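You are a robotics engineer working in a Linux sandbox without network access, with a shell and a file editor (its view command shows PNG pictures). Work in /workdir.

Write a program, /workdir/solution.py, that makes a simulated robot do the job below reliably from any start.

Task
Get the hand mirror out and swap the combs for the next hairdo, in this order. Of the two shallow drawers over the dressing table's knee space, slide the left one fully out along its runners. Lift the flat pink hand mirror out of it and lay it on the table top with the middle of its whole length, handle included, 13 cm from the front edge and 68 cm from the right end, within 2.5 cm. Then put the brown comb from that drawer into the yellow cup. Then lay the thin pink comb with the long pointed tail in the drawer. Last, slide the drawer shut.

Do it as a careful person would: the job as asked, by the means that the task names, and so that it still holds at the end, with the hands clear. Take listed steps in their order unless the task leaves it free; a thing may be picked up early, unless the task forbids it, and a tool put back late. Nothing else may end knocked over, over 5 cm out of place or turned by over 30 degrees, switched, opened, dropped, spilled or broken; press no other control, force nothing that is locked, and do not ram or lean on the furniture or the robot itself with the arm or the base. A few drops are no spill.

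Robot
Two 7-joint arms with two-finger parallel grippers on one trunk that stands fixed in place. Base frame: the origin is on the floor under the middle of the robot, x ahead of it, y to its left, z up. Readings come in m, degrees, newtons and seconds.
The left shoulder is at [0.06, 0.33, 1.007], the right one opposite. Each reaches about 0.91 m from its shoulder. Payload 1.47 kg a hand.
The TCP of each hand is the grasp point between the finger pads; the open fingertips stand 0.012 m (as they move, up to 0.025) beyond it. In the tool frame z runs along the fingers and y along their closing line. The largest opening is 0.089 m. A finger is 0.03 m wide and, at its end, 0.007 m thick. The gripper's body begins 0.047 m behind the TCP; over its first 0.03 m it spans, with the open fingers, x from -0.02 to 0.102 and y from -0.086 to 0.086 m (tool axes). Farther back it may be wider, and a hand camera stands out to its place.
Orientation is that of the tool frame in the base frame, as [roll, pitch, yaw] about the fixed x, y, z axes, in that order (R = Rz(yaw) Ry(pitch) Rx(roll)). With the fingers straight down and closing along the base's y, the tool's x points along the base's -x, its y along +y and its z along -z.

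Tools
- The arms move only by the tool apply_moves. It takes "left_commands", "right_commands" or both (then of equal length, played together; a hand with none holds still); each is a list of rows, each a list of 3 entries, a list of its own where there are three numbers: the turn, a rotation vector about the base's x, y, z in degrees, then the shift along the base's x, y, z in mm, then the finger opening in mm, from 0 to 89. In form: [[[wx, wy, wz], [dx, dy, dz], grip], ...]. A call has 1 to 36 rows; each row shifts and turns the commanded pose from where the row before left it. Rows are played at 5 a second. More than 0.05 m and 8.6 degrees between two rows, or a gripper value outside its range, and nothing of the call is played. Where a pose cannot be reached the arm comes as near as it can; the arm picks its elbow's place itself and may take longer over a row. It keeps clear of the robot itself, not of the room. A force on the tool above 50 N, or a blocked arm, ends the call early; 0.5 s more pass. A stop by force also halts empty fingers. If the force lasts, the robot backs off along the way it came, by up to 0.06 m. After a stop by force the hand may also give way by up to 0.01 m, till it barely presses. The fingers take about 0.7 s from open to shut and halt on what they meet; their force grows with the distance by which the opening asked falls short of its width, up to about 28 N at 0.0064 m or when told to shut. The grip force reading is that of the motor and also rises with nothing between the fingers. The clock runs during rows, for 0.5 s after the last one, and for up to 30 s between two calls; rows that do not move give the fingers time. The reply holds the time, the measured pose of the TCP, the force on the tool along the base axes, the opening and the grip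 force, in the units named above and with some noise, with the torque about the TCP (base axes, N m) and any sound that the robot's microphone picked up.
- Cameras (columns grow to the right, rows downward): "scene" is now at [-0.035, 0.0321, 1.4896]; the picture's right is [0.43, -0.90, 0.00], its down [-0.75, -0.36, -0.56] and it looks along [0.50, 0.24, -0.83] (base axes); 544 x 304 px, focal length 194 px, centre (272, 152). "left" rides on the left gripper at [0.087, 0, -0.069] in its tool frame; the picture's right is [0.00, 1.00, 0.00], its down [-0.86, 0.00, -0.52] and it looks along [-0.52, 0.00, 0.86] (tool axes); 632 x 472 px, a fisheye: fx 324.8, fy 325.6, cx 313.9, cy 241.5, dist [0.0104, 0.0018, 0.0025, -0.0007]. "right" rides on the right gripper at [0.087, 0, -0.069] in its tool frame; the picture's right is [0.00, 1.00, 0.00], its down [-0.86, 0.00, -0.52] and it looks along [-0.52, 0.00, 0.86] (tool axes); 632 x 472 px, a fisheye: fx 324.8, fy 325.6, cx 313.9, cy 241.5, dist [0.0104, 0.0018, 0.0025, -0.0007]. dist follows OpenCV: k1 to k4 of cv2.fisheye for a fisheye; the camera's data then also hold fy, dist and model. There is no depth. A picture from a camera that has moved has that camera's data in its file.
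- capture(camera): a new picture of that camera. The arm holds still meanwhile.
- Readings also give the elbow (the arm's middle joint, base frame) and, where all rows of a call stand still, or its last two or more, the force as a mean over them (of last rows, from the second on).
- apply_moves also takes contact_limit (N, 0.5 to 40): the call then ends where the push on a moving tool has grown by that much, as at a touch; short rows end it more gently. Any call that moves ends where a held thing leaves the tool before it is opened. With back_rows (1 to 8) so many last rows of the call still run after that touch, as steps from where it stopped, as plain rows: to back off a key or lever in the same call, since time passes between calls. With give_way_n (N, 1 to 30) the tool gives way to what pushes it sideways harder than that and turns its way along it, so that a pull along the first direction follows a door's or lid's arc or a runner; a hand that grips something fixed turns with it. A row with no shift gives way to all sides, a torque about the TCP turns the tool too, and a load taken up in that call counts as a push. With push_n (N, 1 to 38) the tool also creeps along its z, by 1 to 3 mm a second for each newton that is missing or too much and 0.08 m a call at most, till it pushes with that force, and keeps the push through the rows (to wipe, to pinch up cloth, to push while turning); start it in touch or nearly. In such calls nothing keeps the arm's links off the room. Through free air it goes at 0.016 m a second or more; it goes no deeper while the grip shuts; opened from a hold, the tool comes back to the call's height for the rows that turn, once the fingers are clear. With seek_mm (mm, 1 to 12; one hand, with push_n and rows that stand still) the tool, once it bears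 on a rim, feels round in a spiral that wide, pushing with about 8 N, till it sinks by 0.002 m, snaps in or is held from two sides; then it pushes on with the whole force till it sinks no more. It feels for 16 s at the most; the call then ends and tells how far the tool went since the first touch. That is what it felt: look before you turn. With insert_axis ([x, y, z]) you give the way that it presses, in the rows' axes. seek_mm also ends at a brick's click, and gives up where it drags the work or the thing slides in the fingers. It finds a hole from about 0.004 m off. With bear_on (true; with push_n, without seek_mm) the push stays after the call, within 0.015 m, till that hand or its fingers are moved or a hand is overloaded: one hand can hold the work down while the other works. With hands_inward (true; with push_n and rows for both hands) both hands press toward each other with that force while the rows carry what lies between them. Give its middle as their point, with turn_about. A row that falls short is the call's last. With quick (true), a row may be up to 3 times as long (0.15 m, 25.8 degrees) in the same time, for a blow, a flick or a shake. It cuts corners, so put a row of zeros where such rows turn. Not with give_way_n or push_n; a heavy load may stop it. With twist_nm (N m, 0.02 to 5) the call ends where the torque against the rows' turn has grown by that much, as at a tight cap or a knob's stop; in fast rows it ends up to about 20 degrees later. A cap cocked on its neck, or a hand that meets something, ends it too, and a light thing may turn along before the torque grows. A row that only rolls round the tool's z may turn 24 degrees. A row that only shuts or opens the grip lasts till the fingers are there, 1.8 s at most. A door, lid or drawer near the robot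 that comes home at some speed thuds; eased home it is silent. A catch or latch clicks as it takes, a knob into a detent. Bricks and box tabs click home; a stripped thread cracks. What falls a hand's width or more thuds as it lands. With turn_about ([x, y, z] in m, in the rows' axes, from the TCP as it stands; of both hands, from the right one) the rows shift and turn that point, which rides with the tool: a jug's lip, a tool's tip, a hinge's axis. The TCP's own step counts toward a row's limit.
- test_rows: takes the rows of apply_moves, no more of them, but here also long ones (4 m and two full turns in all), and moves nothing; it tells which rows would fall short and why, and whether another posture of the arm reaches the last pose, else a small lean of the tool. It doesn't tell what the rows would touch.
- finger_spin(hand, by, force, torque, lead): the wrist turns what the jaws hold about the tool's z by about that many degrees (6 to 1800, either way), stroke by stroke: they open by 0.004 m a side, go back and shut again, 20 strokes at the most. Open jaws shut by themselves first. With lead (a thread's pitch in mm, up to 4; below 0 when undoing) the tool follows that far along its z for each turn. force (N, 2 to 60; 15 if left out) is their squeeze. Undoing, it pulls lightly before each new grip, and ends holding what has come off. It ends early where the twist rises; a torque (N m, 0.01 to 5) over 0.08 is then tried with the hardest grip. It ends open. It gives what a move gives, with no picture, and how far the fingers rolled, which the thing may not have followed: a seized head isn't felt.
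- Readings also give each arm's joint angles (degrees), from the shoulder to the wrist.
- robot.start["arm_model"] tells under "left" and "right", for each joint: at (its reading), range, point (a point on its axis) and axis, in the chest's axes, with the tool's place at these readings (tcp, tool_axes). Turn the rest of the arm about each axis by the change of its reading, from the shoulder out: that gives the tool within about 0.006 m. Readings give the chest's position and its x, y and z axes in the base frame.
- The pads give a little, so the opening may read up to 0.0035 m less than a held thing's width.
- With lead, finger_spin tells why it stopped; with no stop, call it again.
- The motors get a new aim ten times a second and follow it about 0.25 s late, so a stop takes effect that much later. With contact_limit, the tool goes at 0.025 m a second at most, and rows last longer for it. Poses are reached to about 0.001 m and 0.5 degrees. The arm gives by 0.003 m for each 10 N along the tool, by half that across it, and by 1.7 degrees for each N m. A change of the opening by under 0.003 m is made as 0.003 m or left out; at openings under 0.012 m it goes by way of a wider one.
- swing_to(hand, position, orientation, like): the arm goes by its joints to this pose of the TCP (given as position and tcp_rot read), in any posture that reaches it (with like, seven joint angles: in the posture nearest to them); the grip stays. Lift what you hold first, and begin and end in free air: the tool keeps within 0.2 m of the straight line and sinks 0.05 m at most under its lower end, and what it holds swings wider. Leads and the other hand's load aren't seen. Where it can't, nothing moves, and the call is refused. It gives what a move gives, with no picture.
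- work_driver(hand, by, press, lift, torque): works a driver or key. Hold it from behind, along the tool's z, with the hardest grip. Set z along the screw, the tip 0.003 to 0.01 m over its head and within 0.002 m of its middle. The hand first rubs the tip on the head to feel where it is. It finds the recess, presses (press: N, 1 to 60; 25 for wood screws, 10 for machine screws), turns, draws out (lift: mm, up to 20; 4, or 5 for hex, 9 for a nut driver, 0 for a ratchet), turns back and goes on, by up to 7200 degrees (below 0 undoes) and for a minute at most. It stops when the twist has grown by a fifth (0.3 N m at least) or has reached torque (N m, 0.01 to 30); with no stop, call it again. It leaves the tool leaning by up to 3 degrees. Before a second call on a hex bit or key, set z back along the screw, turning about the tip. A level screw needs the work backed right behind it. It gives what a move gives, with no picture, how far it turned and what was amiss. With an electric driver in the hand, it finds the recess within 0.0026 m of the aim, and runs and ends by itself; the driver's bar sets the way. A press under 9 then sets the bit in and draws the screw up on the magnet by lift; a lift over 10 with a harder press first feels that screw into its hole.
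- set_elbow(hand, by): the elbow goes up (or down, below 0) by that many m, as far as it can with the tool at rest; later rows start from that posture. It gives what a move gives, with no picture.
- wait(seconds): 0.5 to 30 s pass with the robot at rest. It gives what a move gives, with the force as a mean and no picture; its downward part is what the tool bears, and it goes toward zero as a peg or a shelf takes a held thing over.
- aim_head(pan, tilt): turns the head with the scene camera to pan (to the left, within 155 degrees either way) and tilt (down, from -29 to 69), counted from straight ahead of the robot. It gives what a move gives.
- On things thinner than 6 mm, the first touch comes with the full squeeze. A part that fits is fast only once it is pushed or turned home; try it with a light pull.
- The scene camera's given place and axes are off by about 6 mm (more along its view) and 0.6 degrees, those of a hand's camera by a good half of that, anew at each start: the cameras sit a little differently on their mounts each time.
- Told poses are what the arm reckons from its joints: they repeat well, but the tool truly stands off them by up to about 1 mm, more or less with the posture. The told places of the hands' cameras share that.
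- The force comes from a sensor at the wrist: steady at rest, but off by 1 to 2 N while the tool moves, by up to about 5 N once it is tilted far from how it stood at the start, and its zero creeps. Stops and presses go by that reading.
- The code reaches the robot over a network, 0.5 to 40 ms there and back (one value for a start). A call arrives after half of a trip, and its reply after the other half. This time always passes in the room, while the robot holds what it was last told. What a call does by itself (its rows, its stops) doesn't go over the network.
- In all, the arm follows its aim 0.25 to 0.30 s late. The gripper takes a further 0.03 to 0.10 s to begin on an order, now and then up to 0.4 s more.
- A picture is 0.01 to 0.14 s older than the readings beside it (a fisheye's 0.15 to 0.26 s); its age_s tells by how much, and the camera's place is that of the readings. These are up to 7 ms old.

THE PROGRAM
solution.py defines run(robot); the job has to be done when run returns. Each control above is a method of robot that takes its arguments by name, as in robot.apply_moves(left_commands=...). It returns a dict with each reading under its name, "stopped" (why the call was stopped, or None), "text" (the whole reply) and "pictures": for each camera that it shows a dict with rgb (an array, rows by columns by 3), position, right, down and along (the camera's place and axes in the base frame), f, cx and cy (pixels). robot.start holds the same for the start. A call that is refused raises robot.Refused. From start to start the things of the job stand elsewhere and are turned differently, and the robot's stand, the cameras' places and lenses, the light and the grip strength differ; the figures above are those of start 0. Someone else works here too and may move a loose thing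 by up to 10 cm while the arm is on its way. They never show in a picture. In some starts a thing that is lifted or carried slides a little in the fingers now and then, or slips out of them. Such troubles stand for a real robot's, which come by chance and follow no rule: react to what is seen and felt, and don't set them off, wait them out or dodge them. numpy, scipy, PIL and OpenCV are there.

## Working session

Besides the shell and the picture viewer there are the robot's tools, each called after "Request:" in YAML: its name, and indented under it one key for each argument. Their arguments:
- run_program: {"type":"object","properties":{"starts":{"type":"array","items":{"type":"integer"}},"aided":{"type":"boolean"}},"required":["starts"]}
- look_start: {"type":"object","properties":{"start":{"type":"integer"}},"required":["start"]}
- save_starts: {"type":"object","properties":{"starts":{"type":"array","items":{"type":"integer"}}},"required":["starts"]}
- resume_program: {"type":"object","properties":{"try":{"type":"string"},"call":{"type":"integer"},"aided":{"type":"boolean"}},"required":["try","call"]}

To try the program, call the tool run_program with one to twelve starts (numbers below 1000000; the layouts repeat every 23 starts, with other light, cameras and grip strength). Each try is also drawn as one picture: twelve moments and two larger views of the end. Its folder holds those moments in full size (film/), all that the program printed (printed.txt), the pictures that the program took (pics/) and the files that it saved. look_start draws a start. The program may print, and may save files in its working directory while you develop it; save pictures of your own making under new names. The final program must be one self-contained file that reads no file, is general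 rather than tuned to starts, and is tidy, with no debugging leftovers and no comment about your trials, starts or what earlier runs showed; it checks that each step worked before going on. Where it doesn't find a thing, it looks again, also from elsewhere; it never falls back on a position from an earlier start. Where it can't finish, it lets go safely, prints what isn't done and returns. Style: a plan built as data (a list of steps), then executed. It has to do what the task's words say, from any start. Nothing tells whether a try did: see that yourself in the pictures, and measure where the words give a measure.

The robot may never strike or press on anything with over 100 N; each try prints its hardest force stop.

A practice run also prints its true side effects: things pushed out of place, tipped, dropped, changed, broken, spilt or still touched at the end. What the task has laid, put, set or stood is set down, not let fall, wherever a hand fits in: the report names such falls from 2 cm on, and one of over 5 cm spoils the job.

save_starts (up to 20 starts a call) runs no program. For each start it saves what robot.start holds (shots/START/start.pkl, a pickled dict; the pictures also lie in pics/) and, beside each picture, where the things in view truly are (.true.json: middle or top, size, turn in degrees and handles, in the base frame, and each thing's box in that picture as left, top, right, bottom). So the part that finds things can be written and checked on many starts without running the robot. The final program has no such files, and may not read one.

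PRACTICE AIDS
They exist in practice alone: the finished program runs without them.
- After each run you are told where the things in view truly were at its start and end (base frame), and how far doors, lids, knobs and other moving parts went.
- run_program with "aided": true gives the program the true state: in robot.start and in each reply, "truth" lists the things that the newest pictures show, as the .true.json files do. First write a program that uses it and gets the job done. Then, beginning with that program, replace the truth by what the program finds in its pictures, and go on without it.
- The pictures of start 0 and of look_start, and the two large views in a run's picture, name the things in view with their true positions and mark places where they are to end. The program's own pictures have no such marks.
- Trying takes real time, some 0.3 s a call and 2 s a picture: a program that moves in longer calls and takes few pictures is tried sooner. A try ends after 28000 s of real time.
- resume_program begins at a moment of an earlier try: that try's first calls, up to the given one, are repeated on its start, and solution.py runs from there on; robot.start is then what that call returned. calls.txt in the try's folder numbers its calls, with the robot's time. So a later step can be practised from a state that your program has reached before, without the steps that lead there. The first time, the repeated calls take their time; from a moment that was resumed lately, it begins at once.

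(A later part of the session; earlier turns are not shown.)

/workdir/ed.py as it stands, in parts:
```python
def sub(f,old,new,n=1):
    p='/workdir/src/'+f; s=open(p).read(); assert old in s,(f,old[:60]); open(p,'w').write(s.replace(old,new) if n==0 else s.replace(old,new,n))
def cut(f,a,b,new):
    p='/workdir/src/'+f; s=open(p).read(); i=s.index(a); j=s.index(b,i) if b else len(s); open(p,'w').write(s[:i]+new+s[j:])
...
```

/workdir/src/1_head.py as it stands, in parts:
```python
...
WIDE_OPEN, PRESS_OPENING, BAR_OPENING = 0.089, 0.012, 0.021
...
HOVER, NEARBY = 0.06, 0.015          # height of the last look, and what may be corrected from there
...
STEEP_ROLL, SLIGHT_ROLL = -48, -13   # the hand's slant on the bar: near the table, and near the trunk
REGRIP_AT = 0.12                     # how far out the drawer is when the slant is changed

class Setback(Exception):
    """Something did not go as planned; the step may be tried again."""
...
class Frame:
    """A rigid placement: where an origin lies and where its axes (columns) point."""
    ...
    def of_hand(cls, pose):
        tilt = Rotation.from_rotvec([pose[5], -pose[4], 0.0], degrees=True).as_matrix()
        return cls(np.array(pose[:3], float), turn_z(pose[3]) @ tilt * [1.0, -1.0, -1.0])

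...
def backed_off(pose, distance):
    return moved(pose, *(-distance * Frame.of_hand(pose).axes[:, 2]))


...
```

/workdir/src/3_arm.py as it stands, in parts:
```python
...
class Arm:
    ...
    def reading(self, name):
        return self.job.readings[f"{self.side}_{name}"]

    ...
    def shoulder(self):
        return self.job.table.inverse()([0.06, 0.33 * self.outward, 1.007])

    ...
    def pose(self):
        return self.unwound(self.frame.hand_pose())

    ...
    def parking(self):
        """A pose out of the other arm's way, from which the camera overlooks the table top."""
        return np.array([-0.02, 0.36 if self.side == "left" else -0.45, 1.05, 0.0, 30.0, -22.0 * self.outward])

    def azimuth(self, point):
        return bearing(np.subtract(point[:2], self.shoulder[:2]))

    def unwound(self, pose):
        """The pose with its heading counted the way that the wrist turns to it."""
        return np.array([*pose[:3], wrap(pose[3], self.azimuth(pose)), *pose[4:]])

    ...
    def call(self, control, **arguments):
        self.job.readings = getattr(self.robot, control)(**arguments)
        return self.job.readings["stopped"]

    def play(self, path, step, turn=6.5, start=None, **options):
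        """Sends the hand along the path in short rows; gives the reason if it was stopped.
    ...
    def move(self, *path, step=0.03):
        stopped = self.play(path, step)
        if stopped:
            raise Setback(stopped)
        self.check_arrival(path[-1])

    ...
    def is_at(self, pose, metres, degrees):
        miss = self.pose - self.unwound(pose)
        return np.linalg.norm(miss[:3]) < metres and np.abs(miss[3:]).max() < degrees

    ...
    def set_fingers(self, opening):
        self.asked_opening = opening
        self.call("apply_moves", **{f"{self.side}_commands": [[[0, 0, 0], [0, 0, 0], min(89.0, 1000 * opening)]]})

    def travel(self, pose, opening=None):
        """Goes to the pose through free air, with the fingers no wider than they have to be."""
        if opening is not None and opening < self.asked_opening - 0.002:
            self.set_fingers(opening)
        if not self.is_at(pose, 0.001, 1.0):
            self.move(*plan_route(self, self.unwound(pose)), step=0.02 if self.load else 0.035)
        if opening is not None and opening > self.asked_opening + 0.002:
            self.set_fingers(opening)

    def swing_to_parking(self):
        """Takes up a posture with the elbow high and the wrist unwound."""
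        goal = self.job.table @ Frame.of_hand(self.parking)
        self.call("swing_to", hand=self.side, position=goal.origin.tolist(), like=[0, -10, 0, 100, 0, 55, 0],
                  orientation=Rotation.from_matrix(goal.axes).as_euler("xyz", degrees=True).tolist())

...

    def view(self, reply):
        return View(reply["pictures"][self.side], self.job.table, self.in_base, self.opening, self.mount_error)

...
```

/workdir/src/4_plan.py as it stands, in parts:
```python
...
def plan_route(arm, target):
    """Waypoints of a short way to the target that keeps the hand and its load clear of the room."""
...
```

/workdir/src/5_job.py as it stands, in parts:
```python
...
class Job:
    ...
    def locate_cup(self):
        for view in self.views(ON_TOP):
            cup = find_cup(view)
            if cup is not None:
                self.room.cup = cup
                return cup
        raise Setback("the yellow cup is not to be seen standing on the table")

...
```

```bash
cd /workdir && cat src/5_job.py; cat build.sh dev/hooks.py
```

```text
# ---------------------------------------------------------------- the job's state and its searches

IN_DRAWER = ((TRAY_FRONT_X, 0.10), (-0.12, 0.12), TRAY_Z)
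ON_TOP = ((-0.01, 0.32), (-0.50, 0.40), TOP_Z)

# From where to look over an area: an arm, and its pose (None for its parking pose).
VIEWPOINTS = {
    IN_DRAWER: [("right", [-0.168, 0.0, 0.88, 180, 0, 0]),
                ("right", [-0.190, 0.0, 0.80, 170, 0, 0]),
                ("right", [-0.200, 0.0, 0.88, 0, 20, 0])],
    ON_TOP: [("left", None), ("right", None),
             ("left", [0.08, 0.12, 1.05, 0, 35, 0]), ("right", [0.06, -0.18, 1.05, 0, 35, 0])],
}

DRAWER_SPOTS = [(x, 0.0, yaw) for x in (-0.18, -0.15) for yaw in (90, -90)]


class Job:
    """What is known about the table, the room and the arms."""

    def __init__(self, robot):
        self.robot, self.readings = robot, robot.start
        self.table = Frame.level(0, 0, 0, 0)
        self.room = Room()
        self.left, self.right = Arm(self, "left"), Arm(self, "right")

    def other(self, arm):
        return self.left if arm is self.right else self.right

    def use(self, arm):
        self.other(arm).park()
        return arm

    def views(self, area):
        for side, pose in VIEWPOINTS[area]:
            arm = self.use(getattr(self, side))
            if pose is None:
                arm.park()
            else:
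                arm.travel(np.array(pose, float), WIDE_OPEN)
            yield arm.look()

    def locate(self, thing, likely_area):
        """Looks for a thing where it is likely to be, from one place after another, then elsewhere."""
        for area in sorted(VIEWPOINTS, key=lambda area: area != likely_area):
            for view in self.views(area):
                place = find_lying(view, thing, *area)
                if place is not None:
                    return place
        raise Setback(f"the {thing.name} is not to be seen")

    def locate_again(self, arm, thing, place):
        """Looks from where the arm is whether the thing is still there; searches if it is not."""
        around = [(middle - 0.03, middle + 0.03) for middle in place.origin[:2]]
        return (find_lying(arm.look(), thing, *around, surface_under(thing, place), 0.55)
                or self.locate(thing, IN_DRAWER if place.origin[2] < TOP_Z else ON_TOP))

    def locate_cup(self):
        for view in self.views(ON_TOP):
            cup = find_cup(view)
            if cup is not None:
                self.room.cup = cup
                return cup
        raise Setback("the yellow cup is not to be seen standing on the table")

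    def watch_cup(self, busy_arm):
        """Has the parked arm check on the cup; tells whether it was seen."""
        cup = find_cup(self.other(busy_arm).look())
        if cup is not None:
            self.room.cup = cup
        return cup is not None


# ---------------------------------------------------------------- the drawer

def bar_pose(out, roll):
    return backed_off(np.array([BAR_X - out, 0.0, BAR_Z, 90, 0, roll]), BAR_DEPTH)


def find_table(job):
    """Finds the table in the hands' pictures, and then its distance by touching the drawer's front."""
    views = [arm.view(job.robot.start) for arm in (job.left, job.right)]
    table, share = fit_table(views, (0.45, 0.85), (-0.15, 0.35), (-10, 10))
    note("  table", table.origin, table.yaw, share)  #dbg
    if share < 0.25:
        raise Setback("the dressing table is not to be seen")
    job.table = table
    job.left.swing_to_parking()
    job.right.swing_to_parking()
    job.locate_cup()
    arm = job.right
    touching = backed_off(np.array([FRONT_X, 0.0, 0.715, 90, 0, STEEP_ROLL]), fingertip_depth(PRESS_OPENING))
    arm.travel(moved(touching, x=-0.035), PRESS_OPENING)
    if not arm.feel(moved(touching, x=0.02), limit=4):
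        raise Setback("the drawer's front is not where it was seen")
    tips = arm.frame([[0, side * (arm.opening / 2 + 0.007), fingertip_depth(arm.opening)] for side in (1, -1)])
    job.table = table @ Frame.level(tips[:, 0].max() - FRONT_X, 0, 0, 0)
    note("  table by touch", job.table.origin)  #dbg
    arm.move(backed_off(arm.pose, 0.04))


def haul_drawer(job, roll, goal):
    """Takes the drawer by its bar and moves it to goal; at either end it is eased against its stop."""
    arm, room = job.use(job.right), job.room
    arm.travel(backed_off(bar_pose(room.drawer_out, roll), 0.05), BAR_OPENING)
    arm.move(backed_off(bar_pose(room.drawer_out, roll), 0.028))
    arm.feel(bar_pose(room.drawer_out, roll), limit=8)
    arm.set_fingers(0.0)
    aim = arm.pose

    def check_bar():
        if abs(arm.opening - BAR_WIDTH) > 0.004:
            raise Setback("the drawer's bar is not in the fingers")
        room.drawer_out = BAR_X - arm.frame([0, 0, BAR_DEPTH])[0]
        note("  drawer out", room.drawer_out)  #dbg

    def haul(beyond_goal, step, **options):
        target = moved(aim, x=room.drawer_out - goal - way * beyond_goal)
        stopped = arm.play([target], step, start=aim, **options)
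        check_bar()
        return arm.pose if stopped else target

    check_bar()
    way, to_stop = np.sign(goal - room.drawer_out), goal in (0.0, TRAVEL)
    aim = haul(-0.010, 0.01, give_way_n=5)
    for _ in range(3 if to_stop else 0):
        aim = haul(0.005, 0.002, contact_limit=12)
        if way * (goal - room.drawer_out) < 0.004:
            break
    arm.play([arm.pose], 0.004, start=aim)
    arm.set_fingers(BAR_OPENING)
    arm.move(backed_off(arm.pose, 0.05), step=0.015)
    if way * (goal - room.drawer_out) > (0.006 if to_stop else 0.04):
        raise Setback("the drawer stopped short")


def open_drawer(job):
    if job.room.drawer_out < REGRIP_AT - 0.04:
        haul_drawer(job, STEEP_ROLL, REGRIP_AT)
    haul_drawer(job, SLIGHT_ROLL, TRAVEL)


def shut_drawer(job):
    if job.room.drawer_out > REGRIP_AT + 0.04:
        haul_drawer(job, SLIGHT_ROLL, REGRIP_AT)
    haul_drawer(job, STEEP_ROLL, 0.0)


# ---------------------------------------------------------------- taking and laying

def do_slide(slide):
    arm = slide.arm
    arm.move(slide.hover)
    if arm.feel(slide.poised, limit=5, step=0.005):
        raise Setback("something is in the way of the fingers")
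    if not arm.feel(moved(slide.pose, z=-0.008), limit=3, step=0.0015):
        raise Setback("the fingers felt nothing to press on")
    pressing = moved(arm.pose, z=-0.0015)
    end = moved(pressing, *slide.shift)
    arm.move(pressing, end, end, moved(end, z=0.03), step=0.008)


def check_load(arm):
    """Makes sure that the thing is still held, and sees how it has slid and sagged in the fingers."""
    view, load = arm.look(), arm.load
    if arm.opening < 0.002:
        raise Setback(f"the {load.thing.name} has slipped out of the fingers")
    colour = load.thing.colour(view)

    def likeness(change):
        grip = load.slid(*change).grip
        return load.thing.match(view, colour, view.clear, view.hand @ grip)[0] - 0.004 * abs(change[1] - load.sag)

    guesses = lattice(np.arange(-0.03, 0.031, 0.005), load.sag + np.arange(-45, 46, 5)).reshape(-1, 2)
    (slip, sag), best = climb(likeness, max(guesses, key=likeness), [0.003, 3.0], 3)
    note("  in hand %.4f %.1f like %.2f before %.1f %.2f" % (slip, sag, best, load.sag, likeness([0, load.sag])))  #dbg
    if best > max(0.55, likeness([0.0, load.sag]) + 0.05):
        arm.load = load.slid(slip, min(sag, MIRROR_SAG) if load.thing is MIRROR else sag)
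    view.hide(view.hand(arm.load.grip(load.thing.outline)))
    note_load(arm)  #dbg
    return view


def do_grasp(grasp, thing, place):
    arm, pinch = grasp.arm, grasp.pinch
    arm.move(grasp.hover, moved(grasp.pose, z=0.035), step=0.015)
    touched = (arm.feel(moved(grasp.pose, z=0.006), limit=3, step=0.005)
               or arm.feel(moved(grasp.pose, z=-0.006), limit=3, step=0.0015))
    note("  touch", touched, arm.pose - arm.unwound(grasp.pose))  #dbg
    if not touched or arm.pose[2] > grasp.pose[2] + 0.003:
        raise Setback(f"the fingers did not come down on both sides of the {thing.name}")
    arm.move(moved(arm.pose, z=fingertip_depth(pinch.width) - fingertip_depth(grasp.opening) - 0.0003))
    arm.set_fingers(0.0)
    if not max(0.002, pinch.width - 0.008) < arm.opening < pinch.width + 0.012:
        raise Setback(f"the {thing.name} is not between the fingers")
    arm.load = Load.pinched(thing, pinch, flipped=place.axes[2, 2] < 0).slid(0.0, MIRROR_SAG * (thing is MIRROR))
    arm.move(moved(arm.pose, z=thing.lift), step=0.01)
    check_load(arm)


def take(job, arms, thing, area):
    """Picks the thing up, after sliding it to where the fingers fit if need be; gives the arm."""
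    place, least = job.locate(thing, area), 0.011
    for _ in range(10):
        action = (cheapest(possible_grasps(arms, thing, place, least)) or plan_slide(job, arms, thing, place)
                  or cheapest(possible_grasps(arms, thing, place, 0.003)))
        if action is None:
            break
        arm = job.use(action.arm)
        note("  action", type(action).__name__, arm.side, action.pose, getattr(action, "pinch", None), getattr(action, "shift", None))  #dbg
        if not arm.is_at(action.hover, NEARBY, 10.0) or abs(arm.asked_opening - action.opening) > 0.002:
            arm.travel(action.hover, action.opening)
            if place.origin[2] > TOP_Z:
                job.watch_cup(arm)
            place, least = job.locate_again(arm, thing, place), 0.005 if isinstance(action, Grasp) else 0.017
        elif isinstance(action, Slide):
            do_slide(action)
            place, least = place.shifted(action.shift), 0.011
        else:
            do_grasp(action, thing, place)
            return arm
    raise Setback(f"the hands cannot get at the {thing.name}")


def lay_down(arm, spots, surface_z):
    """Carries the load to one of the spots, lowers it until the fingertips touch, and lets go."""
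    for _ in range(4):
        path = plan_laying(arm, spots, surface_z)
        if path is None:
            raise Setback(f"there is no room to lay the {arm.load.thing.name} down")
        if arm.is_at(path[0], NEARBY, 10.0):
            break
        arm.travel(path[0])
        check_load(arm)
    arm.move(path[0], step=0.01)
    touched = (arm.feel(*(moved(pose, z=0.004) for pose in path[1:]), limit=6, step=0.004)
               or arm.feel(moved(path[-1], z=-0.008), limit=4, step=0.0015))
    note("  laid", touched, arm.pose - arm.unwound(path[-1]))  #dbg
    if not touched or arm.pose[2] > path[-1][2] + 0.012:
        raise Setback(f"the {arm.load.thing.name} did not come to rest")
    arm.load = None
    arm.set_fingers(arm.opening + PINCH_PLAY)
    arm.move(moved(arm.pose, z=HOVER), step=0.015)


def lay_mirror(job):
    arm = take(job, [job.right], MIRROR, IN_DRAWER)
    job.watch_cup(arm)
    lay_down(arm, [(*MIRROR_GOAL, yaw) for yaw in (-90, -60, -120, -30, 90, 60, 120, 30, 0)], TOP_Z)
    arm.park()
    place = job.locate_again(arm, MIRROR, Frame.level(*MIRROR_GOAL, TOP_Z + MIRROR.thickness / 2, 0))
    if np.linalg.norm(place.origin[:2] - MIRROR_GOAL) > 0.018:
        raise Setback("the hand mirror lies off its place")


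def cup_comb(job):
    cup = job.locate_cup()
    arms = [arm for arm in (job.right, job.left) if plan_dip(arm, Load.pinched(COMB, COMB.pinches[0]), cup) is not None]
    arm = take(job, arms, COMB, IN_DRAWER)
    job.watch_cup(arm)
    cup = None
    for _ in range(6):
        standing = plan_dip(arm, arm.load, job.room.cup)
        if standing is None:
            raise Setback("the cup is out of reach")
        note("  dip", arm.side, standing)  #dbg
        if cup is not None and arm.is_at(moved(standing, z=DIP), NEARBY, 10.0):
            break
        arm.travel(moved(standing, z=DIP))
        cup = find_cup(check_load(arm), near=job.room.cup)
        if cup is None:
            job.watch_cup(arm)
        else:
            job.room.cup = cup
    else:
        raise Setback("the cup is not to be seen under the comb")
    arm.move(moved(standing, z=DIP), step=0.01)
    touched = arm.feel(moved(standing, z=-0.012), limit=2, step=0.004)
    note("  dipped", touched, arm.pose - arm.unwound(standing))  #dbg
    view = arm.look()
    view.hide(view.hand(arm.load.grip(COMB.outline)))
    note("  yellow beside the comb", yellow_share(view, cup_silhouette(view, cup)))  #dbg
    if not (touched and arm.pose[2] < standing[2] + 0.018 and yellow_share(view, cup_silhouette(view, cup)) > 0.5):
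        arm.move(moved(standing, z=DIP), step=0.008)
        raise Setback("the comb did not reach the cup's bottom")
    arm.load = None
    arm.set_fingers(arm.opening + PINCH_PLAY)
    arm.move(backed_off(arm.pose, 0.09), step=0.012)
    job.room.cup_is_filled = True
    arm.look()  #dbg
    job.watch_cup(arm)


def lay_tail_comb(job):
    job.locate_cup()
    arm = take(job, [job.left, job.right], TAIL_COMB, ON_TOP)
    lay_down(arm, DRAWER_SPOTS, TRAY_Z)
    if job.locate(TAIL_COMB, IN_DRAWER).origin[2] > TOP_Z:
        raise Setback("the tail comb is not in the drawer")


# ---------------------------------------------------------------- the plan

@dataclass(frozen=True)
class Step:
    """One part of the job; do(job) checks its own outcome and raises Setback if it is amiss."""
    aim: str
    do: Callable
    tries: int


PLAN = [
    Step("find the dressing table", find_table, 1),
    Step("slide the left drawer fully out", open_drawer, 3),
    Step("lay the hand mirror on the table top", lay_mirror, 4),
    Step("put the brown comb into the yellow cup", cup_comb, 4),
    Step("lay the tail comb in the drawer", lay_tail_comb, 4),
    Step("slide the drawer shut", shut_drawer, 3),
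]


def let_go(job):
    """Sets down what a hand still holds, and gets the hands into free air."""
    for arm in (job.left, job.right):
        arm.call("wait", seconds=0.5)
        if arm.load is not None and arm.opening > 0.002:
            arm.move(moved(arm.pose, z=0.03), step=0.01)
            lay_down(arm, DRAWER_SPOTS, TRAY_Z)
        elif not arm.is_at(arm.parking, 0.03, 5.0):
            arm.load = None
            if arm.asked_opening == 0.0:
                arm.set_fingers(arm.opening + 0.014)
            arm.move(backed_off(arm.pose, 0.04), step=0.012)


def carry_out(step, job):
    for _ in range(step.tries):
        note("STEP", step.aim)  #dbg
        try:
            step.do(job)
            return True
        except (Setback, job.robot.Refused) as trouble:
            print(f"{step.aim}: {trouble}")
            note("SETBACK", trouble)  #dbg
        try:
            let_go(job)
        except (Setback, job.robot.Refused) as trouble:
            print(f"letting go: {trouble}")
            note("SETBACK in let_go", trouble)  #dbg
    return False


def run(robot):
    job = Job(robot)
    for number, step in enumerate(PLAN):
        if not carry_out(step, job):
            print("Not done: " + "; ".join(left.aim for left in PLAN[number:]) + ".")
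            return
    job.right.park()
    print("The job is done.")
#!/bin/bash
cd /workdir
if [ "$1" = final ]; then cat src/*.py | grep -v '#dbg$' > solution.py; else cat src/*.py dev/hooks.py > solution.py; fi
python3 -m py_compile solution.py && rm -rf __pycache__ && wc -l solution.py


# ---- dev hooks
import pickle, time as _time
np.set_printoptions(suppress=True, linewidth=250, precision=4)
_S = {"truth": {}, "n": 0, "job": None, "origin": None}
def note(*a):
    with open("log.txt", "a") as f: print(*a, file=f)
_NAMES = {"hand mirror": "hand mirror", "brown comb": "comb", "tail comb": "pink tail comb"}
def note_load(arm):
    f = arm.frame @ arm.load.grip
    t = _S["truth"].get(_NAMES[arm.load.thing.name])
    if t: note("  load est", f.origin, "sag", arm.load.sag, "true", arm.job.table.inverse()(t["centre"]), t.get("tilt"))
class _Proxy:
    def __init__(s, r): s.r = r; s.start = r.start; s.Refused = r.Refused
    def __getattr__(s, name):
        def f(**k):
            rep = getattr(s.r, name)(**k); _S["n"] += 1; job = _S["job"]; inv = job.table.inverse()
            if name == "capture":
                T = {t["name"]: t for t in rep.get("truth", [])}; _S["truth"] = T
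                arm = getattr(job, k["camera"], None)
                pic = dict(rep["pictures"][k["camera"]])
                pickle.dump({"mount": arm and arm.mount_error, "pic": pic, "truth": T, "table": (job.table.origin, job.table.axes), "readings": {a: b for a, b in job.readings.items() if a not in ("pictures", "truth")},
                             "load": arm and arm.load and (arm.load.thing.name, arm.load.seat.origin, arm.load.seat.axes, arm.load.pivot, arm.load.sag)}, open("v%03d.pkl" % _S["n"], "wb"))
                note(_S["n"], "capture", k["camera"], *[f"| {n} {inv(T[n]['centre'])} {T[n].get('yaw')} {T[n].get('tilt')}" for n in ("hand mirror", "comb", "pink tail comb", "plastic cup") if n in T])
            elif name != "wait":
                h = k.get("hand") or ("left" if "left_commands" in k else "right")
                fr = inv @ Frame(np.array(rep[h + "_position"]), Rotation.from_euler("xyz", rep[h + "_tcp_rot"], degrees=True).as_matrix()); p = fr.hand_pose()
                note(_S["n"], name[:5], h[0], "t%.1f" % rep["time"], p[:3], np.round(p[3:]), "F", rep[h + "_contact_force"], "o", rep[h + "_opening"], rep[h + "_grasp_force"],
                     "q", [round(q) for q in rep[h + "_joint angles"]], "ez %.2f" % rep[h + "_elbow"][2], {a: b for a, b in k.items() if a in ("contact_limit", "give_way_n")} or "", (rep["stopped"] or "")[:140], rep.get("sound") or rep.get("sounds") or "")
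            return rep
        return f
_Job, _run = Job, run
class Job(_Job):
    def __init__(s, r): _S["job"] = s; super().__init__(r)
def run(robot):
    t0 = _time.process_time()
    try: _run(_Proxy(robot))
    finally: note("cpu", _time.process_time() - t0)
```

```bash
cd /workdir && ./L start22 "STEP slide the left" 200 | head -40; cat L G
```

```text
/workdir/runs/017_start22
STEP slide the left drawer fully out
9 r t19.0 [-0.0733 0.0008 0.7262] [90. -0. -48.] F [0.3, 1.1, -1.5] o 0.0116 0.0 q [66, 61, -5, 88, 97, -38, -134] ez 1.10 
10 r t20.0 [-0.0733 0.0007 0.7262] [90. -0. -48.] F [0.4, 1.0, -1.3] o 0.0208 0.1 q [66, 61, -5, 88, 97, -38, -134] ez 1.10 
11 r t20.9 [-0.0573 0.0001 0.7115] [90. 0. -48.] F [0.2, 0.8, -1.8] o 0.0208 0.0 q [64, 65, -4, 83, 98, -38, -137] ez 1.09 
12 r t23.5 [-0.0365 -0.0002 0.6918] [90. 0. -48.] F [0.0, 1.1, -1.2] o 0.0208 0.1 q [61, 70, -4, 76, 98, -38, -139] ez 1.06 lim8 
13 r t24.4 [-0.0351 -0.0001 0.6936] [90. -0. -48.] F [2.8, 1.1, 0.9] o 0.0096 28.0 q [61, 70, -4, 76, 98, -38, -139] ez 1.06 
 drawer out -0.001110555362579358
14 r t27.4 [-0.1386 0.0001 0.6936] [90. -0. -49.] F [15.3, 5.1, -1.4] o 0.0096 27.6 q [73, 62, -4, 97, 92, -42, -119] ez 1.10 {'give_way_n': 5} 
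 drawer out 0.10232595875220721
15 r t28.4 [-0.1387 0.0001 0.6936] [90. -0. -49.] F [2.0, -0.3, 0.9] o 0.0096 27.9 q [73, 62, -4, 96, 92, -42, -119] ez 1.10 
16 r t29.3 [-0.1405 0.0011 0.6926] [90. -0. -48.] F [0.2, 1.0, -1.3] o 0.0216 0.0 q [73, 62, -4, 96, 92, -42, -120] ez 1.10 
17 r t30.7 [-0.1779 0.0018 0.7261] [90. -0. -48.] F [0.2, 1.1, -1.5] o 0.0216 0.0 q [75, 56, -2, 103, 95, -45, -120] ez 1.13 
18 r t33.3 [-0.1469 0.0012 0.743 ] [90. -0. -15.] F [0.2, 0.3, -0.5] o 0.0216 0.0 q [22, 78, 69, 74, 93, -75, -176] ez 1.05 
19 r t34.1 [-0.1451 -0.0002 0.7405] [90. 0. -15.] F [0.2, -0.1, -0.6] o 0.0216 0.1 q [21, 78, 69, 74, 93, -74, -175] ez 1.05 
 miss [-0.006 -0.0002 0.0175 -0.2132 0.1012 -2. ]
SETBACK the right arm did not get where it was sent
22 r t38.3 [-0.1541 -0.0013 0.7794] [90. 0. -15.] F [0.2, 0.3, -0.7] o 0.0216 0.0 q [20, 74, 71, 77, 96, -77, -175] ez 1.07 
STEP slide the left drawer fully out
23 r t39.0 [-0.1516 -0.0004 0.7692] [90. 0. -14.] F [0.0, 0.6, 0.0] o 0.0216 0.1 q [20, 78, 74, 75, 92, -79, -175] ez 1.05 
 miss [-0.0076 -0.0004 0.0248 -0.2126 0.1011 -1.4 ]
SETBACK the right arm did not get where it was sent
26 r t42.5 [-0.1617 -0.0011 0.8079] [90. 0. -14.] F [0.5, 0.1, -0.8] o 0.0216 0.1 q [19, 74, 76, 77, 94, -82, -175] ez 1.08 
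STEP slide the left drawer fully out
27 r t43.3 [-0.1542 -0.0012 0.7881] [89. 0. -14.] F [0.2, 0.1, -0.4] o 0.0216 0.0 q [20, 76, 75, 75, 94, -80, -176] ez 1.06 
 miss [-0.0102 -0.0012 0.0437 -0.7122 0.101 -0.9 ]
SETBACK the right arm did not get where it was sent
30 r t46.7 [-0.1635 -0.0025 0.8262] [89. 0. -14.] F [0.1, 0.2, -0.6] o 0.0216 0.0 q [19, 72, 77, 76, 96, -83, -176] ez 1.09 
cpu 2.230810983
#!/bin/bash
# L [rundir-pattern] [from-regex] : show log
d=$(ls -d /workdir/runs/*${1}* | tail -1); echo $d
sed -n "/${2:-STEP}/,\$p" $d/log.txt | sed -e 's/stopped in row \([0-9]*\) ([a-z]* hand): the force on the tool changed.*/TOUCH\1/' -e "s/{'contact_limit': \([0-9.]*\)}/lim\1/" -e 's/  */ /g' -e 's/\[ /[/g' -e 's/apply //' | cut -c1-${3:-220}
#!/bin/bash
# G pattern : short log (no moves, no captures)
for p in "$@"; do /workdir/L $p STEP 150 | grep -v -E '^[0-9]+ (r|l|swing|capture) |drawer out|^ cup|^ table' | sed -e 's/Pinch(along=//; s/, across.*heading=/ h/; s/, cost.*//' ; done
```

```bash
cd /workdir && cat ed.py && python3 - <<'EOF'
from ed import *
sub(H,'''REGRIP_AT = 0.12 ''','''SWING_Z = 1.05                       # at this height a hand may swing over everything
REGRIP_AT = 0.12 ''')
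s=open(A).read()
i=s.index('    def travel(self'); j=s.index('    def view(self')
s=s[:i]+'''    def high_over(self, pose):
        offset = pose[:2] - self.shoulder[:2]
        return np.array([*self.shoulder[:2] + offset * min(1.0, 0.58 / np.linalg.norm(offset)), SWING_Z, *pose[3:]])

    def swing(self, pose):
        """Rises, and goes by the joints to a high pose: with the elbow outward and the wrist unwound."""
        if self.pose[2] < SWING_Z - 0.03:
            self.play(plan_route(self, self.unwound(self.high_over(self.pose))), 0.035)
        if self.pose[2] < SWING_Z - 0.03:
            raise Setback(f"the {self.side} arm cannot rise")
        goal = self.job.table @ Frame.of_hand(pose)
        inward, heading = -self.outward * self.azimuth(pose), -self.outward * self.unwound(pose)[3]
        self.call("swing_to", hand=self.side, position=goal.origin.tolist(),
                  orientation=Rotation.from_matrix(goal.axes).as_euler("xyz", degrees=True).tolist(),
                  like=[float(inward - 25), 10, 25, 100, 0, 60, float(np.clip(inward - heading, -170, 170))])

    def travel(self, pose, opening=None):
        """Goes to the pose through free air, with the fingers no wider than they have to be."""
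        if opening is not None and opening < self.asked_opening - 0.002:
            self.set_fingers(opening)
        if self.load is None and not self.is_at(pose, NEARBY, 10.0):
            wrist_is_flipped = self.reading("joint angles")[5] < 0
            if pose[2] >= SWING_Z:
                self.swing(pose)
            elif wrist_is_flipped or self.pose[2] > SWING_Z - 0.03:
                self.swing(self.high_over(pose) * [1, 1, 1, 1, 0, 0])
        if not self.is_at(pose, 0.002, 1.0):
            self.move(*plan_route(self, self.unwound(pose)), step=0.02 if self.load else 0.035)
        if opening is not None and opening > self.asked_opening + 0.002:
            self.set_fingers(opening)

    def park(self):
        self.travel(self.parking, WIDE_OPEN)

'''+s[j:]
s=s.replace("-0.45, 1.05, 0.0","-0.45, SWING_Z, 0.0")
open(A,'w').write(s)
sub(J,'''    job.left.swing_to_parking()
    job.right.swing_to_parking()
    job.locate_cup()''','''    job.left.park()
    job.locate_cup()''')
sub(J,'[0.08, 0.12, 1.05, 0, 35, 0]), ("right", [0.06, -0.18, 1.05,','[0.08, 0.12, SWING_Z, 0, 35, 0]), ("right", [0.06, -0.18, SWING_Z,')
sub(J,'''            arm.move(backed_off(arm.pose, 0.04), step=0.012)
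''','''            arm.play([backed_off(arm.pose, 0.04)], 0.012)
        arm.park()
''')
EOF
./build.sh
```

```text
def sub(f,old,new,n=1):
    p='/workdir/src/'+f; s=open(p).read(); assert old in s,(f,old[:60]); open(p,'w').write(s.replace(old,new) if n==0 else s.replace(old,new,n))
def cut(f,a,b,new):
    p='/workdir/src/'+f; s=open(p).read(); i=s.index(a); j=s.index(b,i) if b else len(s); open(p,'w').write(s[:i]+new+s[j:])
H,S,A,P,J='1_head.py','2_see.py','3_arm.py','4_plan.py','5_job.py'
1256 solution.pyTraceback (most recent call last):
  File "<stdin>", line 4, in <module>
FileNotFoundError: [Errno 2] No such file or directory: '3_arm.py'
```

Request:
run_program:
  starts: [22]
  aided: true

```text
start 22: the program ran to its end; ended at 47 s after 30 calls; force stops 0; side effects: hand mirror was dragged, not carried; picture: runs/018_start22/film.png
truly, at the start (base frame, m): left shallow drawer middle [0.764, 0.082, 0.665], slid to 0.0 (shut 0.0, open 0.32); dressing table front strip top [0.73, -0.3, 0.76], turned -90.0 degrees; plastic cup middle [0.684, 0.041, 0.81], turned 5.0 degrees; pink tail comb middle [0.708, 0.256, 0.762], turned -92.0 degrees; tablet power button middle [0.51, 0.423, 0.951], slid to -0.0 (shut 0.0, open 0.001); grey tablet middle [0.455, 0.425, 0.856], turned -40.0 degrees; tray release button middle [0.397, 0.322, 0.74], slid to -0.0 (shut 0.0, open 0.006); grey tablet stand middle [0.452, 0.421, 0.813], turned -40.0 degrees
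truly, at the end (base frame, m): left shallow drawer middle [0.661, 0.082, 0.665], slid to 0.1025 (shut 0.0, open 0.32); hand mirror middle [0.653, 0.083, 0.656], turned -90.0 degrees; dressing table front strip top [0.73, -0.3, 0.76], turned -90.0 degrees; plastic cup middle [0.684, 0.041, 0.81], turned 5.0 degrees; pink tail comb middle [0.708, 0.256, 0.762], turned -92.0 degrees; tablet power button middle [0.51, 0.423, 0.951], slid to -0.0 (shut 0.0, open 0.001); grey tablet middle [0.455, 0.425, 0.856], turned -40.0 degrees; tray release button middle [0.397, 0.322, 0.74], slid to -0.0 (shut 0.0, open 0.006); grey tablet stand middle [0.452, 0.421, 0.813], turned -40.0 degrees; white teddy bear middle [0.771, 0.535, 0.816]; pink silk peony middle [0.86, 0.63, 0.937], turned -63.0 degrees; high chair tray middle [0.399, 0.478, 0.741], slid to 0.0 (shut 0.0, open 0.07); cream heart pot middle [0.885, 0.608, 0.914], turned -90.0 degrees; right little drawer middle [0.876, 0.535, 0.806], slid to 0.0 (shut 0.0, open 0.052); middle little drawer middle [0.876, 0.621, 0.806], slid to 0.0 (shut 0.0, open 0.052); small floral chest middle [0.887, 0.621, 0.814], turned -90.0 degrees
truly, parts that move: left shallow drawer slides from 0 (shut) to 320 (open) mm: 0 at the start, 0 to 102.5 on the way, 102.5 at the end; tablet power button slides from 0 (shut) to 1 (open) mm: -0 at the start, -0 to -0 on the way, -0 at the end; tray release button slides from 0 (shut) to 6 (open) mm: -0 at the start, -0 to -0 on the way, -0 at the end; high chair tray slides from 0 (shut) to 70 (open) mm: 0 at the start, 0 to 0 on the way, 0 at the end; right little drawer slides from 0 (shut) to 52 (open) mm: 0 at the start, 0 to 0 on the way, 0 at the end; middle little drawer slides from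 0 (shut) to 52 (open) mm: 0 at the start, 0 to 0 on the way, 0 at the end
slide the left drawer fully out: the right arm did not get where it was sent
slide the left drawer fully out: the right arm did not get where it was sent
slide the left drawer fully out: the right arm did not get where it was sent
Not done: slide the left drawer fully out; lay the hand mirror on the table top; put the brown comb into the yellow cup; lay the tail comb in the drawer; slide the drawer shut.
```

```bash
cd /workdir && python3 - <<'EOF'
from ed import *
cut(A,'    def travel(self','    def view(self','''    def high_over(self, pose):
        offset = pose[:2] - self.shoulder[:2]
        return np.array([*self.shoulder[:2] + offset * min(1.0, 0.58 / np.linalg.norm(offset)), SWING_Z, *pose[3:]])

    def swing(self, pose):
        """Rises, and goes by the joints to a high pose: with the elbow outward and the wrist unwound."""
        if self.pose[2] < SWING_Z - 0.03:
            self.play(plan_route(self, self.unwound(self.high_over(self.pose))), 0.035)
        if self.pose[2] < SWING_Z - 0.03:
            raise Setback(f"the {self.side} arm cannot rise")
        goal = self.job.table @ Frame.of_hand(pose)
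        inward, heading = -self.outward * self.azimuth(pose), -self.outward * self.unwound(pose)[3]
        self.call("swing_to", hand=self.side, position=goal.origin.tolist(),
                  orientation=Rotation.from_matrix(goal.axes).as_euler("xyz", degrees=True).tolist(),
                  like=[float(inward - 25), 10, 25, 100, 0, 60, float(np.clip(inward - heading, -170, 170))])

    def travel(self, pose, opening=None):
        """Goes to the pose through free air, with the fingers no wider than they have to be."""
        if opening is not None and opening < self.asked_opening - 0.002:
            self.set_fingers(opening)
        if self.load is None and not self.is_at(pose, NEARBY, 10.0):
            wrist_is_flipped = self.reading("joint angles")[5] < 0
            if pose[2] >= SWING_Z:
                self.swing(pose)
            elif wrist_is_flipped or self.pose[2] > SWING_Z - 0.03:
                self.swing(self.high_over(pose) * [1, 1, 1, 1, 0, 0])
        if not self.is_at(pose, 0.002, 1.0):
            self.move(*plan_route(self, self.unwound(pose)), step=0.02 if self.load else 0.035)
        if opening is not None and opening > self.asked_opening + 0.002:
            self.set_fingers(opening)

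    def park(self):
        self.travel(self.parking, WIDE_OPEN)

''')
sub(A,"-0.45, 1.05, 0.0","-0.45, SWING_Z, 0.0")
sub(J,'''    job.left.swing_to_parking()
    job.right.swing_to_parking()
    job.locate_cup()''','''    job.left.park()
    job.locate_cup()''')
sub(J,'[0.08, 0.12, 1.05, 0, 35, 0]), ("right", [0.06, -0.18, 1.05,','[0.08, 0.12, SWING_Z, 0, 35, 0]), ("right", [0.06, -0.18, SWING_Z,')
sub(J,'''            arm.move(backed_off(arm.pose, 0.04), step=0.012)
''','''            arm.play([backed_off(arm.pose, 0.04)], 0.012)
        arm.park()
''')
EOF
grep -c SWING_Z src/1_head.py; ./build.sh
```

```text
1
1270 solution.py
```

```bash
cd /workdir && grep -n "SWING_Z" solution.py | head -20 && ls runs | tail -3
```

```text
40:SWING_Z = 1.05                       # at this height a hand may swing over everything
597:        return np.array([-0.02, 0.36 if self.side == "left" else -0.45, SWING_Z, 0.0, 30.0, -22.0 * self.outward])
665:        return np.array([*self.shoulder[:2] + offset * min(1.0, 0.58 / np.linalg.norm(offset)), SWING_Z, *pose[3:]])
669:        if self.pose[2] < SWING_Z - 0.03:
671:        if self.pose[2] < SWING_Z - 0.03:
685:            if pose[2] >= SWING_Z:
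687:            elif wrist_is_flipped or self.pose[2] > SWING_Z - 0.03:
883:             ("left", [0.08, 0.12, SWING_Z, 0, 35, 0]), ("right", [0.06, -0.18, SWING_Z, 0, 35, 0])],
016_start22
017_start22
018_start22
```

Request:
run_program:
  starts: [22]
  aided: true

```text
start 22: the program ran to its end; ended at 282 s after 161 calls; force stops 0; side effects: none; picture: runs/019_start22/film.png
truly, at the start (base frame, m): left shallow drawer middle [0.764, 0.082, 0.665], slid to 0.0 (shut 0.0, open 0.32); dressing table front strip top [0.73, -0.3, 0.76], turned -90.0 degrees; plastic cup middle [0.684, 0.041, 0.81], turned 5.0 degrees; pink tail comb middle [0.708, 0.256, 0.762], turned -92.0 degrees; tablet power button middle [0.51, 0.423, 0.951], slid to -0.0 (shut 0.0, open 0.001); grey tablet middle [0.455, 0.425, 0.856], turned -40.0 degrees; tray release button middle [0.397, 0.322, 0.74], slid to -0.0 (shut 0.0, open 0.006); grey tablet stand middle [0.452, 0.421, 0.813], turned -40.0 degrees
truly, at the end (base frame, m): left shallow drawer middle [0.764, 0.082, 0.665], slid to 0.0 (shut 0.0, open 0.32); hand mirror middle [0.73, -0.197, 0.766], turned -60.0 degrees; dressing table front strip top [0.73, -0.3, 0.76], turned -90.0 degrees; comb middle [0.7, 0.051, 0.846], turned -147.0 degrees; plastic cup middle [0.684, 0.041, 0.81], turned 4.0 degrees; pink tail comb middle [0.742, 0.084, 0.652], turned 90.0 degrees; grey tablet middle [0.455, 0.425, 0.856], turned -40.0 degrees; grey tablet stand middle [0.452, 0.421, 0.813], turned -40.0 degrees; white teddy bear middle [0.771, 0.535, 0.816]; pink silk peony middle [0.86, 0.63, 0.937], turned -63.0 degrees; high chair tray middle [0.399, 0.478, 0.741], slid to 0.0 (shut 0.0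, open 0.07); tray release button middle [0.397, 0.322, 0.74], slid to -0.0 (shut 0.0, open 0.006); cream heart pot middle [0.885, 0.608, 0.914], turned -90.0 degrees; right little drawer middle [0.876, 0.535, 0.806], slid to 0.0 (shut 0.0, open 0.052); purple wide-tooth comb middle [0.886, -0.309, 0.762], turned -87.0 degrees; middle little drawer middle [0.876, 0.621, 0.806], slid to 0.0 (shut 0.0, open 0.052)
truly, parts that move: left shallow drawer slides from 0 (shut) to 320 (open) mm: 0 at the start, 0 to 320 on the way, 0 at the end; tablet power button slides from 0 (shut) to 1 (open) mm: -0 at the start, -0 to -0 on the way, -0 at the end; tray release button slides from 0 (shut) to 6 (open) mm: -0 at the start, -0 to -0 on the way, -0 at the end; high chair tray slides from 0 (shut) to 70 (open) mm: 0 at the start, 0 to 0 on the way, 0 at the end; right little drawer slides from 0 (shut) to 52 (open) mm: 0 at the start, 0 to 0 on the way, 0 at the end; middle little drawer slides from 0 (shut) to 52 (open) mm: 0 at the start, 0 to 0 on the way, 0 at the end; right shallow drawer slides from 0 (shut) to 320 (open) mm: 0 at the start, 0 to 0 on the way, 0 at the end; clip box lid turns from 0 (shut) to 105 (open) degrees: -0 at the start, -0 to -0 on the way, -0 at the end
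The job is done.
```

View /workdir/runs/019_start22/film.png

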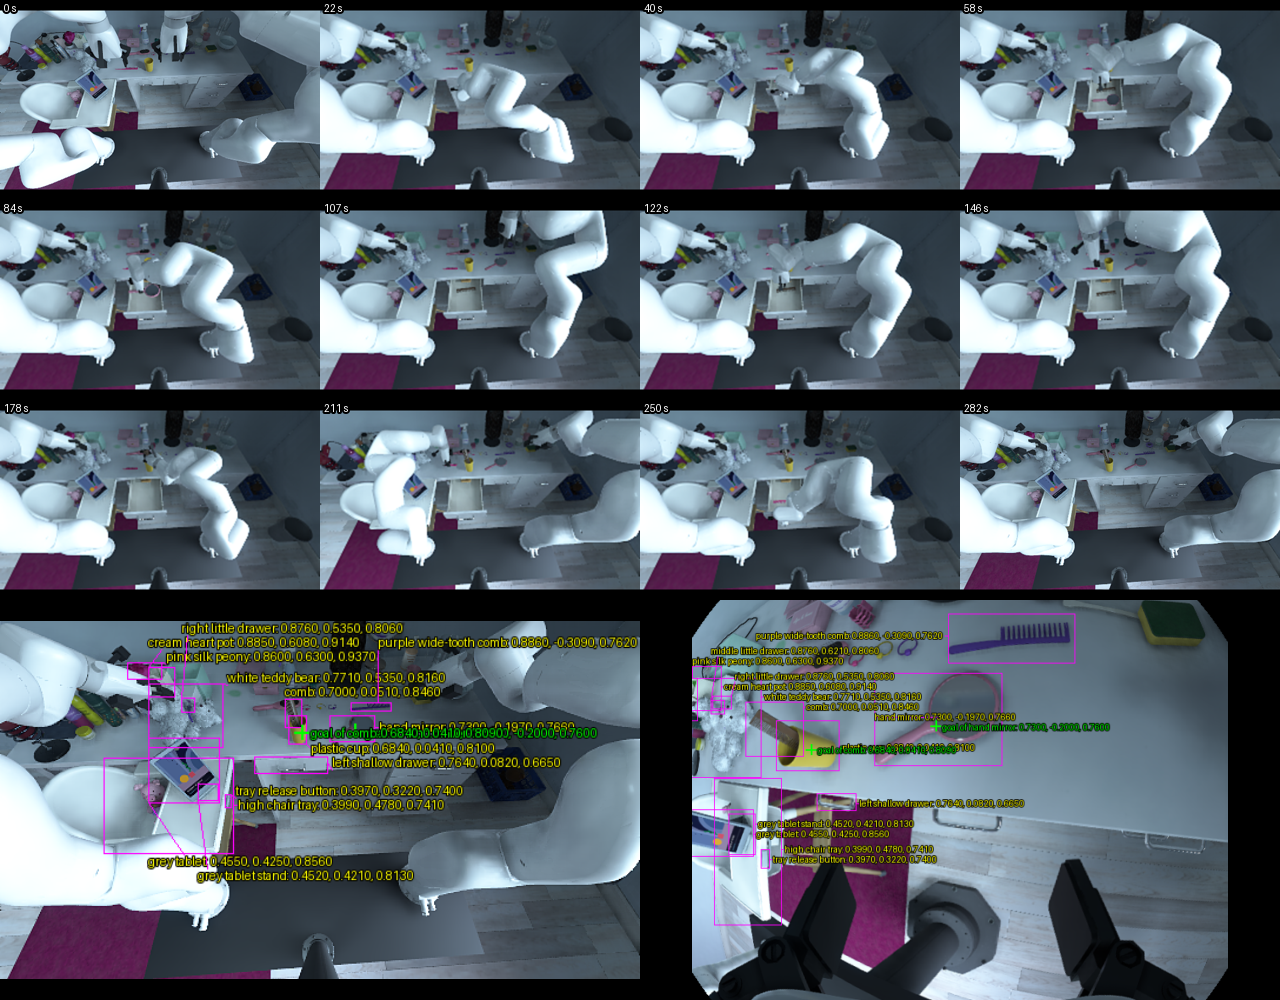

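```bash
cd /workdir && ./G start22 | head -70
```

```text
/workdir/runs/019_start22
STEP find the dressing table
STEP slide the left drawer fully out
STEP lay the hand mirror on the table top
 find hand mirror [-0.1635 0.0015 0.656 ] -90.0 likeness 0.92 contrast 0.89
 action Grasp right [-0.1635 0.0225 0.6739 -90. 0. 0. ] -0.021 h0, lean=0
 find hand mirror [-0.1635 0.0023 0.656 ] -90.0 likeness 0.92 contrast 0.90
 action Grasp right [-0.1635 0.0233 0.6739 -90. 0. 0. ] -0.021 h0, lean=0
 touch True [-0.0003 -0.0003 0.0009 0.3 -0. 0. ]
 in hand 0.0008 0.8 like 0.77 before -32.0 0.20
 load est [-0.1631 0.0044 0.7842] sag -32 true [-0.1624 -0.0004 0.795 ] 0
 in hand -0.0007 0.0 like 0.78 before -32.0 0.22
 load est [0.1395 -0.2947 0.8586] sag -32 true [0.1415 -0.2995 0.869 ] 0
 laid True [0.0004 0.0003 0.0009 0.1 0. -0. ]
 find hand mirror [0.1322 -0.2782 0.766 ] -59.4 likeness 0.87 contrast 0.81
STEP put the brown comb into the yellow cup
 find brown comb [-0.054 0. 0.652] 94.8 likeness 0.85 contrast 0.75
 action Slide right [-0.0608 0. 0.682 0. 45. 0. ] None [-0.045 0. 0. ]
 find brown comb [-0.0525 0. 0.652 ] 94.8 likeness 0.84 contrast 0.90
 action Slide right [-0.0593 0. 0.682 0. 45. 0. ] None [-0.045 0. 0. ]
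 action Grasp right [-0.1021 0.0548 0.6715 94.8 0. 0. ] 0.055 h0, lean=0
 find brown comb [-0.093 0.0015 0.652 ] 95.4 likeness 0.85 contrast 0.94
 action Grasp right [-0.0982 0.0563 0.6715 95.4 0. 0. ] 0.055 h0, lean=0
 touch True [0.0005 0.0001 0.0011 0.3 0. 0. ]
 in hand 0.0008 0.0 like 0.63 before 0.0 0.63
 load est [-0.0935 0.0017 0.7126] sag 0 true [-0.0934 -0.0007 0.711 ] 0
 dip right [0.088 -0.0453 0.9091 30.2272 80. 0. ]
 in hand 0.0008 2.0 like 0.79 before 0.0 0.73
 load est [0.1004 -0.0392 0.972 ] sag 2.0 true [0.0994 -0.0404 0.969 ] 80
 dip right [0.0865 -0.0413 0.9091 30.5586 78. 0. ]
 dipped True [0.0001 0.001 0.0019 0.0653 0.0002 0.1157]
 yellow beside the comb 0.9261077
STEP lay the tail comb in the drawer
 find tail comb [0.1123 0.1758 0.762 ] -91.8 likeness 0.88 contrast 0.84
 action Grasp left [0.1108 0.1308 0.7833 88.2 0. 0. ] 0.045 h180, lean=0
 find tail comb [0.11 0.175 0.762] -91.8 likeness 0.90 contrast 0.94
 action Grasp left [0.1086 0.13 0.7833 88.2 0. 0. ] 0.045 h180, lean=0
 touch True [-0.0003 0.0005 -0.0003 0.2 0. 0. ]
 in hand 0.0015 0.8 like 0.90 before 0.0 0.90
 load est [0.1102 0.1752 0.8015] sag 0 true [0.1102 0.1726 0.801 ] 0
 in hand 0.0000 0.0 like 0.90 before 0.0 0.90
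 load est [-0.1804 -0.0008 0.6804] sag 0 true [-0.1804 0.0016 0.68 ] 0
 laid True [0.0028 -0.001 0.0032 -0.0002 0.1 -0.2 ]
 find tail comb [-0.1762 0.003 0.652 ] 89.4 likeness 0.88 contrast 0.88
STEP slide the drawer shut
cpu 13.580824782
```

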